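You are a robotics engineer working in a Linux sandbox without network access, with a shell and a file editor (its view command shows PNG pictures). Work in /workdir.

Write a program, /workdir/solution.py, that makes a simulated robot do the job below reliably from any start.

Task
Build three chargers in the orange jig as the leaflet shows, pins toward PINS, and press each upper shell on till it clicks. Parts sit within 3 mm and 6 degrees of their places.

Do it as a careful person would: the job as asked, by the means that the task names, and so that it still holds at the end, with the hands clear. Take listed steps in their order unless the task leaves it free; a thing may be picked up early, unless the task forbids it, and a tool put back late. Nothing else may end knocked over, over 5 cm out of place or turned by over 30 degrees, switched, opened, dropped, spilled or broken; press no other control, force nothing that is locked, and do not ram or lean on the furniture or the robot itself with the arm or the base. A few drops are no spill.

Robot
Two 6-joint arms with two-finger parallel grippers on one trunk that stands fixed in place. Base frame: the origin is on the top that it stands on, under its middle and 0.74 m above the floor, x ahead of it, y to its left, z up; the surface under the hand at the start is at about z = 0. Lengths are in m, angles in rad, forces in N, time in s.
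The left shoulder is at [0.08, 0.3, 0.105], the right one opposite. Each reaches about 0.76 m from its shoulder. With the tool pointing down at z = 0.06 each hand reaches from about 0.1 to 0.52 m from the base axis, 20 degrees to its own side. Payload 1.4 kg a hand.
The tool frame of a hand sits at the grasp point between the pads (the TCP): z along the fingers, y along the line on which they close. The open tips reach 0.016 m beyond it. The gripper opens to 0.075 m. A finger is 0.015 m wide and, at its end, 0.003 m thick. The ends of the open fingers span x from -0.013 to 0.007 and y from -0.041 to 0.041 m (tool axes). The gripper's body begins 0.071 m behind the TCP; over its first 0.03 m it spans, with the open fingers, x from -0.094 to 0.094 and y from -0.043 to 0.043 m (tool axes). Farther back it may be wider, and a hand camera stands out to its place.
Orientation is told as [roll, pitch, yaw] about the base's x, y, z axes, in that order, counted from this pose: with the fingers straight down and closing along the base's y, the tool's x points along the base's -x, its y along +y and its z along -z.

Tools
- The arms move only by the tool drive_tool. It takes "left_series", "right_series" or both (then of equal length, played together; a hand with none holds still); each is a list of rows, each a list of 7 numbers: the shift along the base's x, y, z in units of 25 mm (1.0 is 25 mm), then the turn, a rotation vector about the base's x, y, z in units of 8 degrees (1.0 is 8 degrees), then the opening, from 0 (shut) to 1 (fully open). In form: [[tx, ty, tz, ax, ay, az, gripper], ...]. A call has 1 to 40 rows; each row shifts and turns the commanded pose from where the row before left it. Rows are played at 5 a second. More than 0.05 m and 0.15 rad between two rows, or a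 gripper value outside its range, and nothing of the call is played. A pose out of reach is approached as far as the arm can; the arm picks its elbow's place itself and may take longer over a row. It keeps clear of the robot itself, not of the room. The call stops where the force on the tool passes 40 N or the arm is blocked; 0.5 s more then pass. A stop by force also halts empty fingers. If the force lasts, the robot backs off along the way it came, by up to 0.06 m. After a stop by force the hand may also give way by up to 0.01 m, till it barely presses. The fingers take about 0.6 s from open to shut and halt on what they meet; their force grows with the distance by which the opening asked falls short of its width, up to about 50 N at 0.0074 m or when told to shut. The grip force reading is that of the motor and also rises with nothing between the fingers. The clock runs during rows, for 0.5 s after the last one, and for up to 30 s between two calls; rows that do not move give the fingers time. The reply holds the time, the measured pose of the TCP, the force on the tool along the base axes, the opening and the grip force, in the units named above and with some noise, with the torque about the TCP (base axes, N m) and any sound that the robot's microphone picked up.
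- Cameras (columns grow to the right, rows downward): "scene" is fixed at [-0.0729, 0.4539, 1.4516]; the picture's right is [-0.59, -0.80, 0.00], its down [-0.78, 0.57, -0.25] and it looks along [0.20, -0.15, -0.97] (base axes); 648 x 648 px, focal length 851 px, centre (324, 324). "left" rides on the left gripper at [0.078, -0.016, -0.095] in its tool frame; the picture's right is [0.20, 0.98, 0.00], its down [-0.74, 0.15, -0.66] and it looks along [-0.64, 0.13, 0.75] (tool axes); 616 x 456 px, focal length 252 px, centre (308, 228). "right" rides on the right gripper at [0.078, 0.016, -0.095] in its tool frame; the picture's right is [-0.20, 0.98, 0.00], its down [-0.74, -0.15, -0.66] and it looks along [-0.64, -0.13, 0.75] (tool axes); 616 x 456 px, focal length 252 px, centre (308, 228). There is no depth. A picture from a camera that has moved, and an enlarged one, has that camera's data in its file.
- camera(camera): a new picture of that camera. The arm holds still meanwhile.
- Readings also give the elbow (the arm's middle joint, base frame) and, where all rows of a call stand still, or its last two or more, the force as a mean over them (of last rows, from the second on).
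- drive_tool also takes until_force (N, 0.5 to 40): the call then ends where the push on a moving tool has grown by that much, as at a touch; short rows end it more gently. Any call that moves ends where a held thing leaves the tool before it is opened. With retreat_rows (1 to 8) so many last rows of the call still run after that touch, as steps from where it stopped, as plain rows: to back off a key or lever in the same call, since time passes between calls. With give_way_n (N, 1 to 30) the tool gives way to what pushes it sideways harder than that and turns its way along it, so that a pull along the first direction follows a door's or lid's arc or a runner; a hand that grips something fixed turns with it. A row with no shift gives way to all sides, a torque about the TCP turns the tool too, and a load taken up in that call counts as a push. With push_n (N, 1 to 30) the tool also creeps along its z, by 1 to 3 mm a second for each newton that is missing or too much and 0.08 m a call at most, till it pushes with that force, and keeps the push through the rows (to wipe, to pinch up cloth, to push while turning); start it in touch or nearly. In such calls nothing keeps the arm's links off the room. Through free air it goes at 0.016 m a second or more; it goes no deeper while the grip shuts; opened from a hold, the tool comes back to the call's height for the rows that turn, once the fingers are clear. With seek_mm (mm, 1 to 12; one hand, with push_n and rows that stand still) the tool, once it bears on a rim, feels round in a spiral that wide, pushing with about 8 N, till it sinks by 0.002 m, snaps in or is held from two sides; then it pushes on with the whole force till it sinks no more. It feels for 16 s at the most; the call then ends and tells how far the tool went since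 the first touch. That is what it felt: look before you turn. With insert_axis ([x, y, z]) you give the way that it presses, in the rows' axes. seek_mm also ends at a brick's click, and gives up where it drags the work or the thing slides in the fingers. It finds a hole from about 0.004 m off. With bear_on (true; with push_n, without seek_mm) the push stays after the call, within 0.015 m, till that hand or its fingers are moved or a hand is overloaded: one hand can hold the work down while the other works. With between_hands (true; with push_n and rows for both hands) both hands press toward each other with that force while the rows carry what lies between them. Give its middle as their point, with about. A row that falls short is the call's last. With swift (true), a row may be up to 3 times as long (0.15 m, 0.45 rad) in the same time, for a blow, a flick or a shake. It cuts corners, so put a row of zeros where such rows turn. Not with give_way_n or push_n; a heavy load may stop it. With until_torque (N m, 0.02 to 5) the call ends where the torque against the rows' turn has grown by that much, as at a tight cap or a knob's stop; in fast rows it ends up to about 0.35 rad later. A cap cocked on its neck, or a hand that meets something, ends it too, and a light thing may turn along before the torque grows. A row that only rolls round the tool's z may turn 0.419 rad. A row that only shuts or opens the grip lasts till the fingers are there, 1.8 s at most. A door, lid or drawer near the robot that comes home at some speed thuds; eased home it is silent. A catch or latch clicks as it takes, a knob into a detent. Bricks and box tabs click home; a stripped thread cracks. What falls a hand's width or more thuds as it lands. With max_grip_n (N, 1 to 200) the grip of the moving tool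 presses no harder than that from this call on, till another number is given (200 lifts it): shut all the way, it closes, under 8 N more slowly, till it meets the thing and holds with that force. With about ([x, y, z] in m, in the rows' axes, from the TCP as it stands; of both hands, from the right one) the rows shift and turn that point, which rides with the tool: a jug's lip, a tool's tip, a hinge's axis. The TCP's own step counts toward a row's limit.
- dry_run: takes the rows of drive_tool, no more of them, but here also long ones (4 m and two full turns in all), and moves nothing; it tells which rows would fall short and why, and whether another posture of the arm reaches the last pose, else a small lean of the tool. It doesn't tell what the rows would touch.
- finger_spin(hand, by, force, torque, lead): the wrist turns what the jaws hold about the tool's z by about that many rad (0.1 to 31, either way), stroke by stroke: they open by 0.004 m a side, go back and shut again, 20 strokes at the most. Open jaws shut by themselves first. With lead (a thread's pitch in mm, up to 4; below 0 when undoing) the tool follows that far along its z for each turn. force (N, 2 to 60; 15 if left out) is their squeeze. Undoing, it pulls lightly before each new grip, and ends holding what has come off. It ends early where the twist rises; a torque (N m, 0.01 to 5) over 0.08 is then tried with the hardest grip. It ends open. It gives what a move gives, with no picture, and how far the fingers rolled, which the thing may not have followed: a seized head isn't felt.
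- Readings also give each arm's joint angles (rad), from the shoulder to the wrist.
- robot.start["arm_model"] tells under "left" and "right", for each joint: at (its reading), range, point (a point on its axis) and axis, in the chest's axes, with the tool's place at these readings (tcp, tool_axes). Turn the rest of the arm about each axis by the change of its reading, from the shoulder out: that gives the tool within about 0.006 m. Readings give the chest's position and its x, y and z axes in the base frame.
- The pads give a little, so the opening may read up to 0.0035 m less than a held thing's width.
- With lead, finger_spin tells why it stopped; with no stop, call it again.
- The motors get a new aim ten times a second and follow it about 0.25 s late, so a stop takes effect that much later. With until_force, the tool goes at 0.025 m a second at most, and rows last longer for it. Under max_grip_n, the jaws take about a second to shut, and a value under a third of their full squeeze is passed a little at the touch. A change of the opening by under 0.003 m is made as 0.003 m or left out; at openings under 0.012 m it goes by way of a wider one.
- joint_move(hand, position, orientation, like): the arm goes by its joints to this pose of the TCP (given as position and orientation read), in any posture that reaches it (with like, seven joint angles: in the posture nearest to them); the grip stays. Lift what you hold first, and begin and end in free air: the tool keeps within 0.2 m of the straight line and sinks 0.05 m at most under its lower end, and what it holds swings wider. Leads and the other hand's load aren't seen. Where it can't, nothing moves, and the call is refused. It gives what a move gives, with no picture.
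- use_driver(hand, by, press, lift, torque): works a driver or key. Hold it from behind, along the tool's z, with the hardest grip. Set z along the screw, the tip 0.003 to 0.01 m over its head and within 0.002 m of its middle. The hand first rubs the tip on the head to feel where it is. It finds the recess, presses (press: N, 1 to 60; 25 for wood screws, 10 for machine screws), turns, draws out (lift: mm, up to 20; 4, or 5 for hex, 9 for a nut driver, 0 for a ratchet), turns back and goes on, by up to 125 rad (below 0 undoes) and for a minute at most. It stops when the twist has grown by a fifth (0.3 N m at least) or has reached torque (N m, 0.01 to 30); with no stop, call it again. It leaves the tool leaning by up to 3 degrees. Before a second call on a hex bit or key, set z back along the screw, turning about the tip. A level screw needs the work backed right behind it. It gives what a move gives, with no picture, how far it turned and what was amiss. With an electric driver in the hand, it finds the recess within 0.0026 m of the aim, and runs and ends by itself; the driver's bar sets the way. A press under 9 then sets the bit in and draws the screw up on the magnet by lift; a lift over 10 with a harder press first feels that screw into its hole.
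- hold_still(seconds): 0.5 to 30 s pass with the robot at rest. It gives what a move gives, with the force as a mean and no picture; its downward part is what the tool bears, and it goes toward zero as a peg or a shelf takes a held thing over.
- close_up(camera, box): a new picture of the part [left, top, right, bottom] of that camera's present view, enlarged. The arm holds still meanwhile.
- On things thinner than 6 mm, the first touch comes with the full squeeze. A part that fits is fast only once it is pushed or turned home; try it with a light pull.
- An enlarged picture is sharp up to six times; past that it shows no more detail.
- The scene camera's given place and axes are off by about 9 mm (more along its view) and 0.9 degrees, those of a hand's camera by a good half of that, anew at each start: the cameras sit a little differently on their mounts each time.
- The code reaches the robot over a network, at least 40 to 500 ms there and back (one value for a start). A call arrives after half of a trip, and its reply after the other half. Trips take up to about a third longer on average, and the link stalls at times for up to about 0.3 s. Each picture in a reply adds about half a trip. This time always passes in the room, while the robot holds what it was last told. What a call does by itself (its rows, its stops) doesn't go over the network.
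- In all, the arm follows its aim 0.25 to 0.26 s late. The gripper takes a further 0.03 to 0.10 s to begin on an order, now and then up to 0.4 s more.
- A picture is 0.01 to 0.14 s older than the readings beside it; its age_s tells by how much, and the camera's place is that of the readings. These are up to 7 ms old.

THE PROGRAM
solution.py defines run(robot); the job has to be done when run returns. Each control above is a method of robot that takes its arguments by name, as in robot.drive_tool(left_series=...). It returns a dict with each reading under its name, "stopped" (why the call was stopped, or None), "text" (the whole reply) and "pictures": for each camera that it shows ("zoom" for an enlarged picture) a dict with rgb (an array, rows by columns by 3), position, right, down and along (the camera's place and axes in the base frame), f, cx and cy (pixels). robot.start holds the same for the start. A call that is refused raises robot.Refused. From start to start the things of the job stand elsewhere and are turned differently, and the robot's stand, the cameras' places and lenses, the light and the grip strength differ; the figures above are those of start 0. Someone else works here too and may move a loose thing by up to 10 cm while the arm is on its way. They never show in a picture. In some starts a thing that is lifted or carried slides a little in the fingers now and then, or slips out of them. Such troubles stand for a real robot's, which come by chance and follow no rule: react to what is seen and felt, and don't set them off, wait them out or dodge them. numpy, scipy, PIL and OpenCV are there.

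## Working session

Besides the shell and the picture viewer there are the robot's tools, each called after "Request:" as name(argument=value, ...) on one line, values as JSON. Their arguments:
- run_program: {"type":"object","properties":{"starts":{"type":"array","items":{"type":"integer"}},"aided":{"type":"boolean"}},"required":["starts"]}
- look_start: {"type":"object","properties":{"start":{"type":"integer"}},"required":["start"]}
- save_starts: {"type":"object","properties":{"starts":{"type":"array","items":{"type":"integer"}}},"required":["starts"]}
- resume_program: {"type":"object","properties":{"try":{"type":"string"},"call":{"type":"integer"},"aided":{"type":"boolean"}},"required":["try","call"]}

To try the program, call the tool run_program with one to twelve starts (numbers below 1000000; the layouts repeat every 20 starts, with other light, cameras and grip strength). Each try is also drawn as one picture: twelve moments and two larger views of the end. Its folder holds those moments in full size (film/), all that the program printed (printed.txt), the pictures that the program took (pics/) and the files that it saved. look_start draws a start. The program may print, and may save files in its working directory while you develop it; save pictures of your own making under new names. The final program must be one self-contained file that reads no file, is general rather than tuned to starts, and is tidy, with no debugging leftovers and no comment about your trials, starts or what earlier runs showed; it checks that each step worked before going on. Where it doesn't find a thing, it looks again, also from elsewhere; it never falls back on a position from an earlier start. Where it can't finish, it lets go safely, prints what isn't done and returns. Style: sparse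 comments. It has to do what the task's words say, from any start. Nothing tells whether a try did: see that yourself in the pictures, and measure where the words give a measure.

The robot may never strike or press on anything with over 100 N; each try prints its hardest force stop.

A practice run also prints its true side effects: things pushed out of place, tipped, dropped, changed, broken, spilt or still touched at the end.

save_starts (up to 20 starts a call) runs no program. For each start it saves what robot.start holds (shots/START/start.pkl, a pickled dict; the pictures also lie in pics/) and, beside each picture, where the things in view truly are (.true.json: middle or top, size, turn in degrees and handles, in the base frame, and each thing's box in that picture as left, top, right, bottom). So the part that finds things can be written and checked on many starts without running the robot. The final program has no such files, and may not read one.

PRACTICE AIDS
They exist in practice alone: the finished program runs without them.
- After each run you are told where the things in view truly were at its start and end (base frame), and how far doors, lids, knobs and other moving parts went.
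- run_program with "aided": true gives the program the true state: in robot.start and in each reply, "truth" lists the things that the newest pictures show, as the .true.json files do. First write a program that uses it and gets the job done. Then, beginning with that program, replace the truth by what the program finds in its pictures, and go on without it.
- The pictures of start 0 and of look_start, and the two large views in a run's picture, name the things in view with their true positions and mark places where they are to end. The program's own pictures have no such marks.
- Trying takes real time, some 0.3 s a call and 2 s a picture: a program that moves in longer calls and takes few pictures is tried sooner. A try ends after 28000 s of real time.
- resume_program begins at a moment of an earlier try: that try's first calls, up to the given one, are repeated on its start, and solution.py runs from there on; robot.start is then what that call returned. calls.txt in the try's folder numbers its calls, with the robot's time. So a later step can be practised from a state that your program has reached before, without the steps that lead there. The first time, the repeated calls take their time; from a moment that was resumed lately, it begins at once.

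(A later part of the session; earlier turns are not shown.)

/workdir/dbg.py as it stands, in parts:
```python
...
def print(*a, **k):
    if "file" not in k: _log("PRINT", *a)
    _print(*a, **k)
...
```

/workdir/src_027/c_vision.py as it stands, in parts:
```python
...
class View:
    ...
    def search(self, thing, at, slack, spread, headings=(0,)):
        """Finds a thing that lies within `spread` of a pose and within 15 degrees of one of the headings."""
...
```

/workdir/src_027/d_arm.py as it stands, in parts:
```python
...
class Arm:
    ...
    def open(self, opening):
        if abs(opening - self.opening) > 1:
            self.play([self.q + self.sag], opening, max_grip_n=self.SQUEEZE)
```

```bash
cd /workdir; sed -n "1100,1368p" runs/027_start66/log.txt | grep -v "jig\|lower shell\|unlike" | cut -c1-125 | awk 'NR<=110 || NR>=175' ; python ov.py 027_start66 566 579 643 672
```

```text
 523    883    l open 62.1 -> 61.5 0.2
 524    887    l move27 111111 at [208.6  23.9  50.6] miss -3.4 -1.6 1.4 -2 -1 -0 | dq [11. -4. -0.  3. -0. 11.] sag [-2. -5.
 525    888     best #525 upper shell 0.99/166 at [202.84  19.76   5.58] d -1.6 -3.0 1.6 -15 5 4
 525    888     fit #525 upper shell 0.90/157 at [202.83  19.7    5.56] d -1.6 -3.1 1.6 -8 -31 -3137
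 526    889    l move2 111111 at [203.4  22.8  51.4] miss -0.9 -2.2 0.6 -8 -9 -1 | dq [ 8. -6.  3. -9.  4.  6.] sag [ 1. -7. 
 527    890     best #527 upper shell 0.96/192 at [200.95  19.39   5.19] d -1.2 -1.5 1.2 -18 11 -4
 527    890     fit #527 upper shell 0.88/182 at [200.93  19.32   5.2 ] d -1.2 -1.6 1.2 17 36 3138
 528    892    l move7 111111 at [202.7  18.2  24.4] miss -2.0 1.7 -1.4 2 3 2 | dq [ 2. -4. 12. -5. -2.  4.] sag [ 1. -8. 14.
 529    893    l move0 001010 at [200.5  20.4  23.4] miss 0.3 -0.5 -0.4 -2 -1 -1 | dq [-0.  1.  0. -3. -0. -1.] sag [ 1. -8. 
 530    894    l open 0 -> 45.6 29.7
 531    895     fit #531 upper shell 0.94/192 at [201.3   20.54   4.69] d 0.1 -0.2 -0.3 -13 19 1
 531    895 INSERT left 1
 532    905    l move25 111111 OFF 0.4 -1.2 25.0 3 4 -3 miss -0.5 1.3 1.1 -3 -4 3 F [-0.3, -0.7, 0.8]
 533    906     fit #533 upper shell 0.88/185 at [325.66 263.5   49.58] d -0.0 -0.1 0.1 -6 0 0
 533    906   bay 1 upper shell off 1.1 -0.5 26.8 3 -3 -4 grip 0.7 -0.1 -0.5 -13 -9 1
 533    906 HOOD left 1
 534    911    l move9 111111 OFF -2.0 0.9 16.8 -97 -59 4 miss -0.2 1.3 0.5 2 4 -4 F [3.1, -1.2, 0.6]
 535    914    l move0 100001 OFF -2.7 2.1 16.2 -93 -54 1 miss 0.9 0.1 0.6 -3 -5 -2 F [-0.9, 0.3, 0.3]
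 536    916    l move0 010000 OFF -1.7 1.4 18.3 -96 -66 -1 miss -0.5 0.7 -0.9 2 7 2 F [2.7, -0.4, 0.1]
 537    918    l move0 110001 OFF -2.0 2.0 16.4 -95 -61 -1 miss 0.1 0.2 0.6 0 1 0 F [-1.3, -0.8, 0.5]
 538    919     fit #538 upper shell 0.86/188 at [322.44 265.69  39.26] d 0.1 -0.1 0.2 -6 -3 -1
 538    919   bay 1 upper shell off -2.2 1.7 16.3 -96 -61 3 grip 0.7 -0.1 -0.5 -13 -9 1
 539    921    l move0 010101 OFF -2.1 0.8 12.3 -93 -50 -2 miss -0.1 1.2 -0.1 -2 2 -2 F [-0.8, 0.4, 0.0]
 540    923    l move0 100101 OFF -0.3 -2.8 12.0 -98 -59 -3 miss 1.1 0.9 -0.0 3 -3 4 F [-0.4, 1.0, 0.4]
 541    926    l move0 100100 OFF -0.1 -2.1 12.0 -96 -59 -1 miss 0.8 0.2 -0.1 -2 -3 2 F [-0.6, 0.1, 1.0]
 542    928    l move0 000100 OFF -0.3 -2.7 12.1 -96 -59 -3 miss 1.1 0.5 -0.2 -0 -3 2 F [0.4, 0.7, 1.0]
 543    931    l move0 100111 OFF 1.1 -3.1 11.5 -56 -72 -8 miss -0.1 1.2 -0.0 -1 3 7 F [2.3, 0.9, 0.5]
 544    933    l move0 110011 OFF 1.1 -2.8 9.9 -30 -71 -6 miss -0.3 0.9 -0.3 1 3 5 F [0.1, 1.2, 1.5]
 545    936    l move0 011111 OFF 3.2 -2.3 8.9 -13 -10 0 miss -1.9 0.4 -0.9 1 12 0 F [-2.1, 1.5, 0.2]
 546    938    l move0 010100 OFF 3.1 -2.6 8.7 -14 -5 1 miss -2.0 0.6 -1.4 3 9 -1 F [-1.8, 0.2, 0.8]
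 547    940     fit #547 upper shell 0.86/185 at [329.03 262.22  31.86] d 0.0 -0.1 0.2 -5 -3 -0
 547    940   bay 1 upper shell off 4.4 -1.8 9.0 -12 -10 -1 grip 0.7 -0.1 -0.5 -13 -9 1
 548    942    l move0 010110 OFF 3.6 -1.0 9.3 -11 -8 -2 miss -3.2 0.9 -1.0 7 18 1 F [-1.9, 0.8, 0.3]
 549    944    l move0 110100 OFF 3.6 -0.4 9.1 -10 -3 2 miss -3.3 0.3 -0.8 2 13 -2 F [-2.1, -0.3, 0.9]
 550    946    l move0 010100 OFF 3.4 -0.9 9.2 -10 -3 0 miss -3.0 1.0 -0.9 3 17 2 F [-1.4, 0.6, 1.7]
 551    949    l move0 010101 OFF 3.2 -0.4 9.2 -9 -2 -5 miss -2.8 0.1 -0.9 2 16 2 F [-2.5, -0.4, 2.0]
 552    951    l move0 010101 OFF 3.5 -1.1 9.1 -8 3 0 miss -3.2 1.1 -0.8 2 11 -1 F [-0.8, 0.5, 3.2]
 553    954    l move0 010110 OFF 3.2 -0.8 9.4 -6 6 -2 miss -2.9 0.7 -1.1 4 14 2 F [-2.1, 0.4, 1.5]
 554    955     fit #554 upper shell 0.86/183 at [328.61 262.71  32.06] d -0.0 -0.1 0.1 -5 0 0
 554    955   bay 1 upper shell off 4.0 -1.4 9.3 -9 4 2 grip 0.7 -0.1 -0.5 -13 -9 1
 555    958    l move0 010110 OFF 3.7 -0.8 9.5 -4 14 -3 miss -3.4 0.7 -1.2 3 9 5 F [-2.2, 0.3, 2.2]
 556    960    l move0 010100 OFF 3.5 -1.1 9.7 -4 18 -3 miss -3.1 0.8 -1.3 3 15 -0 F [-1.2, 0.8, 2.3]
 557    962    l move0 110100 OFF 4.0 -0.1 10.2 -3 26 1 miss -3.6 0.0 -1.8 1 11 -2 F [-1.6, 0.3, 2.1]
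 558    965    l move0 111100 OFF 4.0 -1.4 9.0 -8 -14 -9 miss -3.8 1.4 -1.0 1 15 7 F [2.0, 0.6, 1.4]
 559    967    l move0 110101 OFF 3.4 0.3 9.0 -5 -3 -1 miss -3.3 -0.3 -0.8 -0 9 1 F [-0.9, 0.6, 2.1]
 560    970    l move0 110101 OFF 3.1 -1.3 9.3 -6 0 -3 miss -2.8 1.2 -1.1 4 13 3 F [-1.3, 1.3, 1.5]
 561    971     fit #561 upper shell 0.85/182 at [328.01 263.16  32.07] d 0.0 -0.0 0.1 -5 -1 0
 561    971   bay 1 upper shell off 3.4 -0.9 9.3 -4 -1 -4 grip 0.7 -0.1 -0.5 -13 -9 1
 562    973    l move0 110100 OFF 3.3 -0.5 9.4 -2 3 -4 miss -3.0 0.5 -1.1 1 14 1 F [-1.2, -0.5, 1.4]
 563    976    l move0 010101 OFF 3.3 -1.1 9.7 -1 10 1 miss -3.0 1.0 -1.4 1 10 -2 F [-0.8, 1.0, 1.9]
 564    978    l move0 110101 OFF 3.3 -0.6 10.0 1 18 -4 miss -3.0 0.6 -1.6 1 10 4 F [-1.0, 1.5, 1.4]
 565    980    l move0 010100 OFF 3.4 -0.5 10.4 3 25 -2 miss -3.0 0.4 -2.0 1 12 -2 F [-0.8, -0.3, 2.6]
 566    983    l move0 011100 OFF 3.7 -0.5 9.4 -3 -10 -2 miss -3.7 0.6 -1.4 1 10 0 F [4.6, -0.2, 2.1]
 567    985    l move0 010101 OFF 3.2 -0.4 9.3 2 3 -0 miss -3.0 0.5 -1.1 -1 6 0 F [-3.5, 0.8, 1.9]
 568    986     fit #568 upper shell 0.86/182 at [327.93 263.12  32.13] d 0.0 -0.1 0.1 -5 -1 0
 568    986   bay 1 upper shell off 3.3 -0.9 9.3 -1 3 -0 grip 0.7 -0.1 -0.5 -13 -9 1
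 569    989    l move0 010101 OFF 3.1 0.0 9.3 -1 8 -4 miss -2.9 -0.4 -1.0 3 12 1 F [-3.6, 0.8, 1.5]
 570    991    l move0 010101 OFF 3.2 -0.4 9.4 -1 10 2 miss -2.8 0.5 -1.1 3 14 2 F [-0.3, 0.3, 1.8]
 571    993    l move0 010100 OFF 3.3 -0.4 9.7 2 19 -0 miss -3.0 0.6 -1.3 0 8 2 F [0.3, 0.4, 3.1]
 572    996    l move0 010100 OFF 3.6 -0.4 10.2 3 27 -0 miss -3.3 0.5 -1.7 1 9 0 F [-1.0, -0.1, 2.7]
 573    998    l move0 011101 OFF 3.4 -0.8 8.9 -4 -13 1 miss -3.3 0.9 -1.0 3 13 1 F [3.6, 0.2, 2.8]
 574   1001    l move0 010101 OFF 2.8 -0.4 9.0 -2 -4 -2 miss -2.7 0.2 -0.9 1 8 1 F [1.2, 0.5, 3.0]
 575   1003     fit #575 upper shell 0.90/175 at [327.66 263.48  31.88] d 0.1 -0.1 0.1 -5 -2 -0
 575   1003   bay 1 upper shell off 3.0 -0.6 9.1 -3 -5 -2 grip 0.7 -0.1 -0.5 -13 -9 1
 576   1005    l move0 010100 OFF 3.3 -0.5 9.0 -1 2 -0 miss -2.9 0.3 -2.6 2 13 -2 F [1.6, -1.1, 3.6]
 577   1008    l move0 001100 OFF 5.0 -0.6 7.7 -3 -12 -1 miss -4.7 0.6 -4.4 2 19 1 F [4.4, -0.9, 6.5]
 578   1010    l move0 001101 OFF 4.4 -0.6 7.0 -4 -25 3 miss -4.1 0.7 -6.5 3 23 -1 F [3.4, -0.4, 7.4]
 579   1012     fit #579 upper shell 0.91/166 at [328.77 263.47  30.09] d 0.0 -0.0 0.1 -5 -3 0
 579   1012   bay 1 upper shell off 4.1 -0.6 7.3 -3 -25 1 grip 0.7 -0.1 -0.5 -13 -9 1
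 579   1012   SEATED False 4.1 -0.6 7.3 -3 -25 1
 580   1015    l move0 000100 OFF 3.4 -0.7 8.4 -4 -23 1 miss -3.1 0.8 -0.5 3 14 -0 F [3.3, -0.2, 1.9]
 581   1017    l move0 010100 OFF 3.1 -0.4 8.3 -4 -19 1 miss -2.9 0.2 -0.3 3 12 -0 F [-0.1, -0.4, 2.4]
 582   1019    l move0 000100 OFF 3.0 0.2 9.1 -2 -19 3 miss -2.8 -0.1 -0.3 0 12 -2 F [2.6, -1.7, 1.3]
 583   1022    l move0 110100 OFF 2.8 -0.6 8.8 -2 -13 -3 miss -2.6 0.6 -0.6 3 10 3 F [-1.6, 0.7, 2.6]
 584   1024    l move0 010100 OFF 2.8 -0.3 8.9 -2 -13 -3 miss -2.5 0.1 -0.7 2 14 0 F [-1.1, 1.2, 2.3]
 585   1026    l move0 010101 OFF 2.9 -0.5 8.8 -2 -14 3 miss -2.6 0.5 -0.6 2 14 -3 F [-0.7, -0.5, 2.3]
 586   1027     fit #586 upper shell 0.89/173 at [327.71 263.68  31.21] d 0.0 -0.1 0.1 -5 -3 -0
 586   1027   bay 1 upper shell off 3.1 -0.4 8.5 -2 -14 3 grip 0.7 -0.1 -0.5 -13 -9 1
 587   1030    l move0 010100 OFF 3.1 -0.3 8.7 0 -9 1 miss -2.9 0.4 -0.5 1 9 2 F [0.7, 0.3, 3.0]
 588   1032    l move0 010100 OFF 3.3 0.1 8.7 0 -9 1 miss -3.0 0.1 -0.5 2 14 0 F [-0.5, -0.1, 3.1]
 589   1034    l move0 110100 OFF 2.8 -0.9 8.7 -0 -3 -4 miss -2.6 0.9 -0.5 3 9 2 F [-0.6, 0.7, 2.4]
 590   1036    l move0 110100 OFF 3.0 0.3 9.3 3 3 -2 miss -2.8 -0.2 -1.0 -0 8 -0 F [-1.1, -0.8, 2.7]
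 591   1038    l move0 110101 OFF 2.7 -0.8 9.3 3 3 -2 miss -2.4 0.8 -1.0 3 15 2 F [-0.9, 1.1, 3.0]
 592   1040    l move0 110100 OFF 3.2 -0.1 9.6 4 12 1 miss -3.0 0.1 -1.3 1 6 -2 F [1.2, -0.3, 3.8]
 593   1042     fit #593 upper shell 0.91/182 at [327.7  263.86  32.37] d 0.0 -0.1 0.0 -4 -3 0
 593   1042   bay 1 upper shell off 3.1 -0.2 9.7 4 13 2 grip 0.7 -0.1 -0.5 -13 -9 1
 594   1044    l move0 010100 OFF 3.1 -0.2 9.9 6 20 2 miss -2.7 0.4 -1.5 1 10 0 F [-0.8, -0.6, 3.0]
 595   1047    l move0 110100 OFF 3.0 -0.8 10.1 8 31 -2 miss -2.8 0.7 -1.7 0 6 3 F [-1.1, 0.4, 3.5]
 596   1049    l move0 011100 OFF 3.0 -0.8 9.3 -0 -11 1 miss -3.0 0.5 -1.3 3 11 -3 F [7.0, 0.7, 2.3]
 597   1052    l move0 010101 OFF 2.6 -0.4 9.1 2 -1 -3 miss -2.5 0.3 -0.9 0 6 1 F [-1.2, 0.1, 3.4]
 598   1054    l move0 010100 OFF 2.8 -0.4 9.1 2 1 -3 miss -2.5 0.4 -0.8 2 12 -0 F [-1.7, 0.5, 2.5]
 599   1056    l move0 010101 OFF 2.8 -0.3 9.4 4 8 -1 miss -2.6 0.2 -1.1 1 7 0 F [0.1, 0.1, 3.0]
 600   1058     fit #600 upper shell 0.91/183 at [327.7  264.03  32.06] d 0.1 -0.0 0.1 -4 -6 -0
 600   1058   bay 1 upper shell off 3.0 -0.1 9.3 4 7 -0 grip 0.7 -0.1 -0.5 -13 -9 1
 601   1061    l move0 110100 OFF 3.1 -0.3 9.6 8 16 -3 miss -2.8 0.3 -1.3 -1 6 1 F [-0.5, 1.8, 3.3]
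 602   1063    l move0 010101 OFF 3.1 -0.3 10.3 11 26 3 miss -2.9 0.3 -2.0 0 7 -2 F [-1.7, 0.0, 2.9]
 603   1065    l move0 011100 OFF 3.1 -0.5 9.0 2 -15 3 miss -2.9 0.7 -1.0 4 14 0 F [4.5, 0.6, 2.7]
 604   1068    l move0 010100 OFF 2.8 -0.2 8.7 3 -12 3 miss -2.6 0.2 -0.6 2 13 -0 F [-0.3, 0.9, 2.7]
 605   1070    l move0 010100 OFF 2.9 -0.2 8.9 5 -5 3 miss -2.7 0.4 -0.8 1 6 -0 F [1.1, 0.8, 3.7]
 606   1072    l move0 110100 OFF 2.8 -0.6 8.9 5 -5 3 miss -2.5 0.5 -0.7 2 14 -1 F [-0.3, 1.3, 2.6]
 607   1074     fit #607 upper shell 0.90/174 at [327.63 263.82  31.5 ] d 0.1 -0.0 0.1 -4 -7 -0
 607   1074   bay 1 upper shell off 2.9 -0.3 8.7 5 -5 4 grip 0.7 -0.1 -0.5 -13 -9 1
 608   1076    l move0 010100 OFF 3.1 -0.1 9.0 9 7 4 miss -2.8 0.3 -2.8 -0 7 -0 F [1.4, 1.7, 5.1]
 609   1079    l move0 001111 OFF 4.6 -1.0 7.4 3 -7 2 miss -4.2 0.9 -4.3 3 19 -2 F [4.2, 0.0, 8.1]
 610   1081    l move0 001101 OFF 4.4 -0.3 6.7 2 -17 2 miss -4.2 0.2 -6.4 2 18 -3 F [3.5, 0.6, 9.4]
 611   1082     fit #611 upper shell 0.90/168 at [328.73 263.81  29.81] d 0.2 -0.0 0.1 -4 -13 -1
 611   1082   bay 1 upper shell off 4.1 -0.3 7.1 -1 -28 1 grip 0.6 -0.1 -0.5 -17 3 1
 611   1082   SEATED False 4.1 -0.3 7.1 -1 -28 1
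 612   1085    l move0 100100 OFF 3.5 -0.1 8.1 2 -23 -1 miss -3.3 0.1 -0.4 -0 11 0 F [-1.4, 1.2, 1.3]
 613   1087    l move0 100101 OFF 3.3 -0.4 8.5 4 -20 1 miss -3.1 0.4 0.2 0 10 -1 F [-0.1, 0.8, 2.2]
 668   1210    l move0 010001 OFF 0.3 0.4 8.6 6 -0 5 miss -1.1 -0.2 -2.5 1 3 -3 F [-1.3, 0.1, 6.0]
 669   1212    l move0 010111 OFF 1.2 0.4 5.9 5 14 -2 miss -1.6 -0.4 -2.5 -1 5 2 F [-3.1, 0.3, 6.6]
 670   1214    l move0 111101 OFF -0.3 -0.3 5.6 3 -7 -0 miss -0.4 0.3 -5.2 -0 7 0 F [5.0, 0.6, 7.6]
 671   1217    l move0 010100 OFF -0.6 0.1 4.7 5 14 -0 miss 0.1 -0.3 -7.1 2 3 0 F [-1.5, -0.4, 9.3]
 672   1218     fit #672 upper shell 0.54/153 at [323.37 264.    26.72] d 0.1 -0.1 -1.0 -2 -31 -7
 672   1218     best #672 upper shell 0.98/119 at [324.98 263.95  27.53] d 1.7 -0.1 -0.2 -5 -121 -4
 672   1218   bay 1 upper shell off 0.4 -0.2 4.9 -0 -105 -6 grip -0.3 -0.1 -1.0 -23 155 -3
 672   1218   SEATED False 0.4 -0.2 4.9 -0 -105 -6
 673   1222    l move0 111111 OFF -4.7 0.1 12.3 -6 34 -0 miss 5.3 -0.2 -4.1 5 -34 1 F [0.4, 0.1, 4.4]
 674   1224    l move0 010110 OFF -4.5 0.2 11.7 -3 34 -1 miss 4.9 -0.1 -3.5 -1 -16 -0 F [0.4, 0.0, 6.3]
 675   1227    l move0 010110 OFF -4.3 0.3 11.3 -3 36 1 miss 4.7 -0.4 -3.1 1 -19 -3 F [-2.0, 0.3, 7.1]
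 676   1230    l move0 010101 OFF -4.6 -0.3 10.7 -5 40 -3 miss 4.9 0.1 -2.5 -1 -21 0 F [-2.0, 0.7, 7.5]
 677   1232    l move0 000111 OFF -4.3 0.0 11.0 -3 38 2 miss 4.7 -0.1 -2.2 2 -20 -2 F [0.8, 0.4, 5.1]
 678   1234    l move0 010110 OFF -4.3 0.1 10.5 -1 40 2 miss 4.7 -0.1 -2.1 -1 -19 -0 F [-1.5, 0.6, 7.1]
 679   1236     fit #679 upper shell 1.00/153 at [320.38 263.67  32.99] d 0.5 -0.0 -0.3 0 -35 -1
 679   1236   bay 1 upper shell off -4.2 -0.5 10.3 -4 7 1 grip -0.5 -0.1 -1.3 -23 191 -3
 680   1238    l move0 000110 OFF -4.1 -0.2 10.6 -2 7 1 miss 4.4 0.2 -2.0 1 -20 -1 F [0.2, 0.5, 5.6]
 681   1240    l move0 110101 OFF -4.0 -0.0 10.4 -6 8 2 miss 4.4 0.0 -2.4 1 -17 -2 F [-0.9, -0.3, 7.7]
 682   1243    l move0 000110 OFF -3.8 0.4 10.6 -4 8 3 miss 4.2 -0.4 -1.9 -1 -19 -1 F [-0.1, 0.0, 6.1]
 683   1245    l move0 010101 OFF -3.8 -0.4 9.9 -6 8 -2 miss 4.2 0.3 -1.8 -1 -15 1 F [-1.6, 0.2, 7.0]
 684   1249    l move0 000111 OFF -3.1 -0.9 9.8 -3 4 -2 miss 3.6 0.8 -1.5 2 -15 2 F [0.9, 0.6, 6.2]
 685   1251    l move0 100101 OFF -2.8 -0.4 9.7 -5 4 0 miss 3.2 0.4 -1.1 -1 -14 -0 F [0.0, -0.5, 7.2]
 686   1252     fit #686 upper shell 0.99/147 at [321.26 263.85  32.33] d 0.2 0.0 -0.1 0 -13 -1
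 686   1252   bay 1 upper shell off -3.3 -0.3 9.6 -4 -6 -1 grip -0.6 -0.1 -1.3 -23 204 -4
 687   1255    l move0 100100 OFF -2.6 -0.0 9.5 -5 -8 -0 miss 3.0 0.0 -1.2 -1 -13 2 F [-1.3, 0.5, 6.0]
 688   1257    l move0 100100 OFF -2.3 0.1 9.4 -5 -9 -0 miss 2.7 -0.1 -1.0 -2 -12 2 F [-0.8, -0.2, 6.5]
 689   1260    l move0 100100 OFF -1.9 0.4 9.1 -5 -11 -0 miss 2.3 -0.4 -0.7 -2 -10 1 F [-1.4, -0.4, 6.2]
 690   1262    l move0 000100 OFF -1.9 -0.0 9.0 -5 -11 -0 miss 2.3 0.0 -0.8 -2 -10 0 F [-2.9, -0.1, 7.3]
 691   1264    l move0 100100 OFF -0.8 0.2 8.9 -7 -15 0 miss 1.3 -0.2 -0.7 0 -6 1 F [-0.4, -0.5, 6.9]
 692   1266    l move0 000100 OFF 2.3 -0.4 4.0 -8 -23 1 miss -1.7 0.3 4.4 1 2 -0 F [0.7, -0.3, 3.2]
 693   1268     fit #693 upper shell 1.00/120 at [327.13 263.32  26.14] d 0.1 -0.0 -0.1 -0 -6 -0
 693   1268   bay 1 upper shell off 2.5 -0.8 3.5 -7 -24 -1 grip -0.6 -0.1 -1.3 -23 204 -4
 694   1270    l move0 110100 OFF -1.7 0.4 2.4 -4 -12 0 miss 2.0 -0.3 5.6 -4 -14 1 F [1.6, -0.1, 0.8]
 695   1272    l move0 010000 OFF -0.9 0.1 1.9 -5 -24 -1 miss 0.9 -0.0 6.3 -2 -13 2 F [3.6, -0.2, 0.6]
 696   1274    l move0 011100 OFF -1.8 0.3 0.4 -0 15 -1 miss 2.3 -0.4 7.9 -1 -15 -1 F [-6.5, 1.2, -0.2]
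 697   1276    l move0 010000 OFF 0.5 0.3 3.4 -4 -12 0 miss 0.1 -0.3 4.3 -1 -5 -1 F [3.2, 0.0, -1.3]
 698   1278    l move0 010100 OFF -0.4 0.5 6.0 -6 -21 1 miss 0.9 -0.3 1.9 -0 -4 -0 F [3.4, -1.8, -0.2]
 699   1280    l move0 010001 OFF 0.2 0.4 5.8 -8 -35 6 miss 0.2 -0.1 2.3 1 4 -2 F [2.2, -0.5, -0.6]
 700   1282     fit #700 upper shell 0.99/138 at [325.34 264.13  27.81] d 0.1 0.0 -0.1 1 -5 -0
 700   1282   bay 1 upper shell off 0.6 -0.0 5.3 -9 -36 6 grip -0.6 -0.1 -1.3 -23 204 -4
 701   1284    l move0 011101 OFF -0.9 0.2 -0.5 -6 7 -0 miss 1.5 -0.2 3.3 2 -6 2 F [-3.5, -0.1, 0.8]
 702   1286    l move0 010100 OFF -0.3 0.3 0.0 -10 -4 1 miss 0.9 -0.3 0.0 2 2 -1 F [2.7, -1.0, 1.6]
 703   1288    l move0 010100 OFF -0.5 0.2 -1.5 -10 1 1 miss 1.1 -0.0 -1.1 1 -3 -0 F [-2.4, -0.4, 5.7]
 704   1289     fit #704 upper shell 1.00/141 at [323.96 264.38  22.13] d 0.1 -0.0 -0.1 -0 -6 -0
 704   1289   bay 1 upper shell off -0.7 0.2 -0.5 -10 2 1 grip -0.6 -0.1 -1.3 -23 204 -4
 704   1289   SEATED True -0.7 0.2 -0.5 -10 2 1
 704   1289 RELEASE left
 705   1291   TEXT ['heard: snap'] None
 705   1291    l open 53.1 -> 53.6 0.1
 706   1294    l move6 111111 at [323.4 264.3  64.1] miss 0.6 0.2 1.7 0 -3 -2 | dq [-0. -3. -5.  5.  1. -2.] sag [ -5.  -2.  
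 706   1294 CONFIRM left 1 upper shell[323.89 264.38  22.2 ]
 707   1295   bay 1 upper shell off -0.7 0.2 -0.5 -10 2 1
 707   1295     fit #707 upper shell 1.00/190 at [323.98 264.5   22.68] d -0.6 0.4 0.0 -1 -1 -0
 707   1295   CONFIRMED -0.6 0.4 0.0 -1 -1 -0
 707   1295 CLOSE left 1 
 708   1299    l move17 111111 at [325.4 264.6  66.9] miss -0.9 -0.5 3.8 -5 5 2 | dq [ -1.  -2. -12.  19.  -6.   1.] sag [ -5
 709   1302    l open 0 -> 0.0 0.0
 710   1303    l move0 110001 at [325.3 264.1  58.5] miss -0.1 -0.1 4.0 -5 -5 -1 | dq [-2. -9. -7. 11. -4. -3.] sag [ -6.  -6
 711   1304    l move0 110101 at [323.7 264.5  62.7] miss 0.7 -0.6 -0.1 1 3 -1 | dq [ 2.  6. -6.  3.  0.  1.] sag [ -5.  -4. 
 713   1309 PRESSED True [320.67 264.93  71.48]Traceback (most recent call last):
  File "/workdir/ov.py", line 41, in <module>
    img = cv2.resize(r.raw(n)["rgb"], None, fx=k, fy=k, interpolation=cv2.INTER_CUBIC)
                     ~~~~~^^^
  File "/workdir/ov.py", line 14, in raw
    (key, p), = rep["pictures"].items()
    ^^^^^^^^^
ValueError: not enough values to unpack (expected 1, got 0)
```

View /workdir/tmp/ov.png

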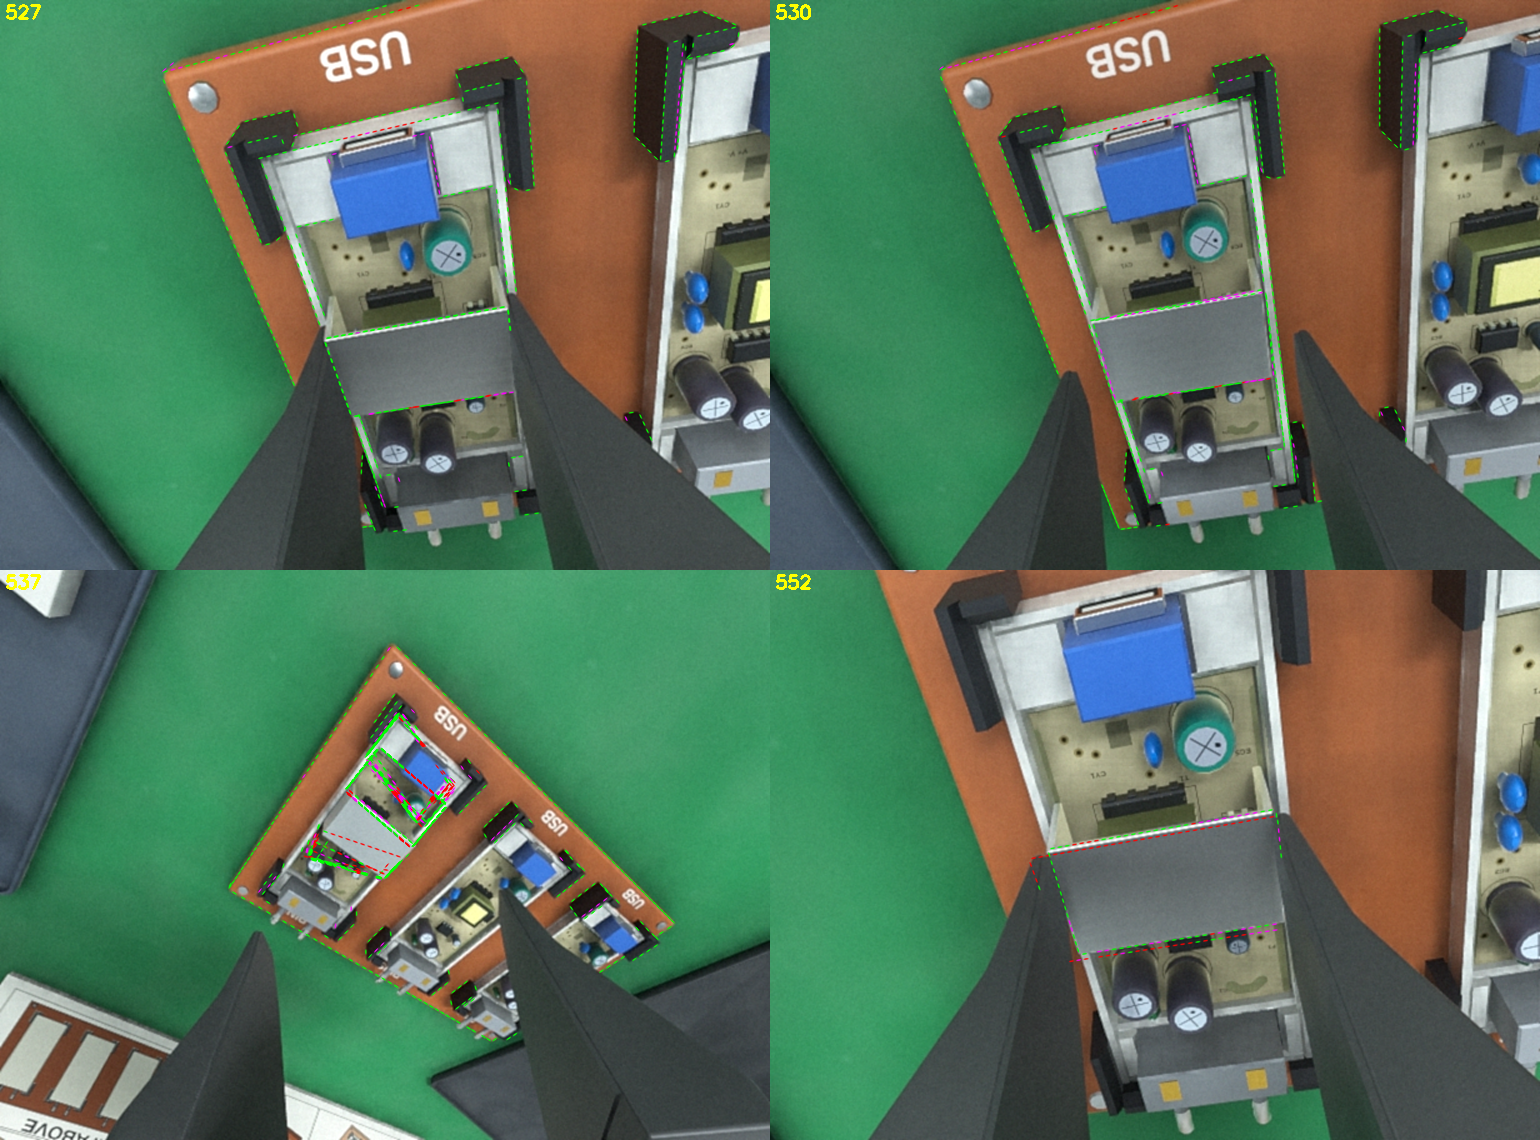

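```bash
cd /workdir; cat > tmp/hood2.py <<'EOF'
import re,glob,sys,numpy as np
for run in sys.argv[1:]:
  rows=[]
  for f in sorted(glob.glob(f'runs/{run}_*/log.txt')):
    L=open(f).read().split('\n'); on=False
    for i,l in enumerate(L):
        if 'HOOD' in l: on=True; seq=[]
        m=re.search(r'bay \d upper shell off (\S+) (\S+) (\S+) (\S+) (\S+) (\S+)',l)
        if m and on:
            v=np.array(m.groups(),float)
            if v[2]<15: seq.append(v)
        m=re.search(r'SEATED (\w+)',l)
        if m and on:
            on=False
            ends=[v for v in seq if v[2]+abs(v[3])*.023+abs(v[4])*.0555<10.3][:1]
            if ends: rows.append((m[1],f[5:16],ends[0],len(seq)))
  for r in sorted(rows,key=lambda r:r[2][0]):
      if abs(r[2][0])>1.6 or r[0]=='False' or abs(r[2][1])>2: print(r[0],r[1],r[2],r[3])
  v=np.array([r[2] for r in rows]); print(run,len(v),v.mean(0).round(1),np.abs(v).mean(0).round(1),v.std(0).round(1))
EOF
python tmp/hood2.py 024 027
```

```text
True 024_start39 [ 1.7  2.   7.2 24.  -7.   3. ] 5
True 024_start24 [  2.   -1.7   7.7  -4.  -11.    1. ] 3
True 024_start27 [  2.   -1.3   8.7 -30.  -11.    1. ] 3
True 024_start28 [ 2.1  1.4  9.5  5.  -9.   2. ] 3
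True 024_start23 [  2.2  -1.8   8.9   0.  -11.   -3. ] 4
False 024_start33 [  2.2   0.7   8.6  19.  -20.   -3. ] 7
True 024_start30 [  2.3  -0.7   8.6  -9.  -21.    2. ] 6
True 024_start28 [  2.4  -1.    7.6 -16.   -5.    2. ] 3
True 024_start24 [  2.8   0.5   7.3  16.  -12.    2. ] 4
True 024_start30 [ 3.3 -1.4  6.6 -1.  -2.  -5. ] 3
True 024_start33 [ 3.7  1.   7.9 21.  -5.  -3. ] 6
True 024_start32 [ 4.2  0.4  9.5 11.  -2.  -4. ] 6
024 33 [ 1.5  0.1  7.7  4.5 -7.2 -0.4] [ 1.5  1.   7.7 13.5  9.3  2.6] [ 1.1  1.2  1.2 15.1  9.7  2.9]
True 027_start69 [ 1.7  1.9  8.5  1.  -2.  -4. ] 4
False 027_start64 [ 1.8  1.   7.7 18.  -5.  -6. ] 4
True 027_start65 [  1.8   1.5   8.2  11.  -20.   -7. ] 4
True 027_start66 [  1.9   0.    7.5  -1.  -11.    6. ] 3
True 027_start70 [  1.9   0.5   8.4   7.  -22.   -6. ] 3
True 027_start72 [  1.9   2.1   8.2  18.  -17.    3. ] 4
True 027_start69 [  2.   -1.7   6.9 -15.  -11.    3. ] 3
True 027_start70 [  2.    2.    7.6  34.  -14.    2. ] 6
True 027_start63 [  2.1  -2.1   7.2 -12.  -10.    5. ] 3
True 027_start67 [ 2.2  2.6  8.1 23.  -7.   6. ] 3
True 027_start67 [ 2.6  1.7  7.2 26.  -8.  -5. ] 4
True 027_start66 [  2.7   1.7   9.2  11.  -14.   -3. ] 4
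True 027_start71 [ 3.  -1.5  8.5  2.   6.  -2. ] 8
True 027_start72 [  3.9  -0.9   7.7 -18.  -36.    0. ] 4
False 027_start66 [  4.4  -1.8   9.  -12.  -10.   -1. ] 6
027 36 [  1.5   0.1   7.7   3.6 -14.5  -0.4] [ 1.6  1.4  7.7 12.  15.2  3. ] [ 1.   1.5  0.7 14.  12.1  3.5]
```

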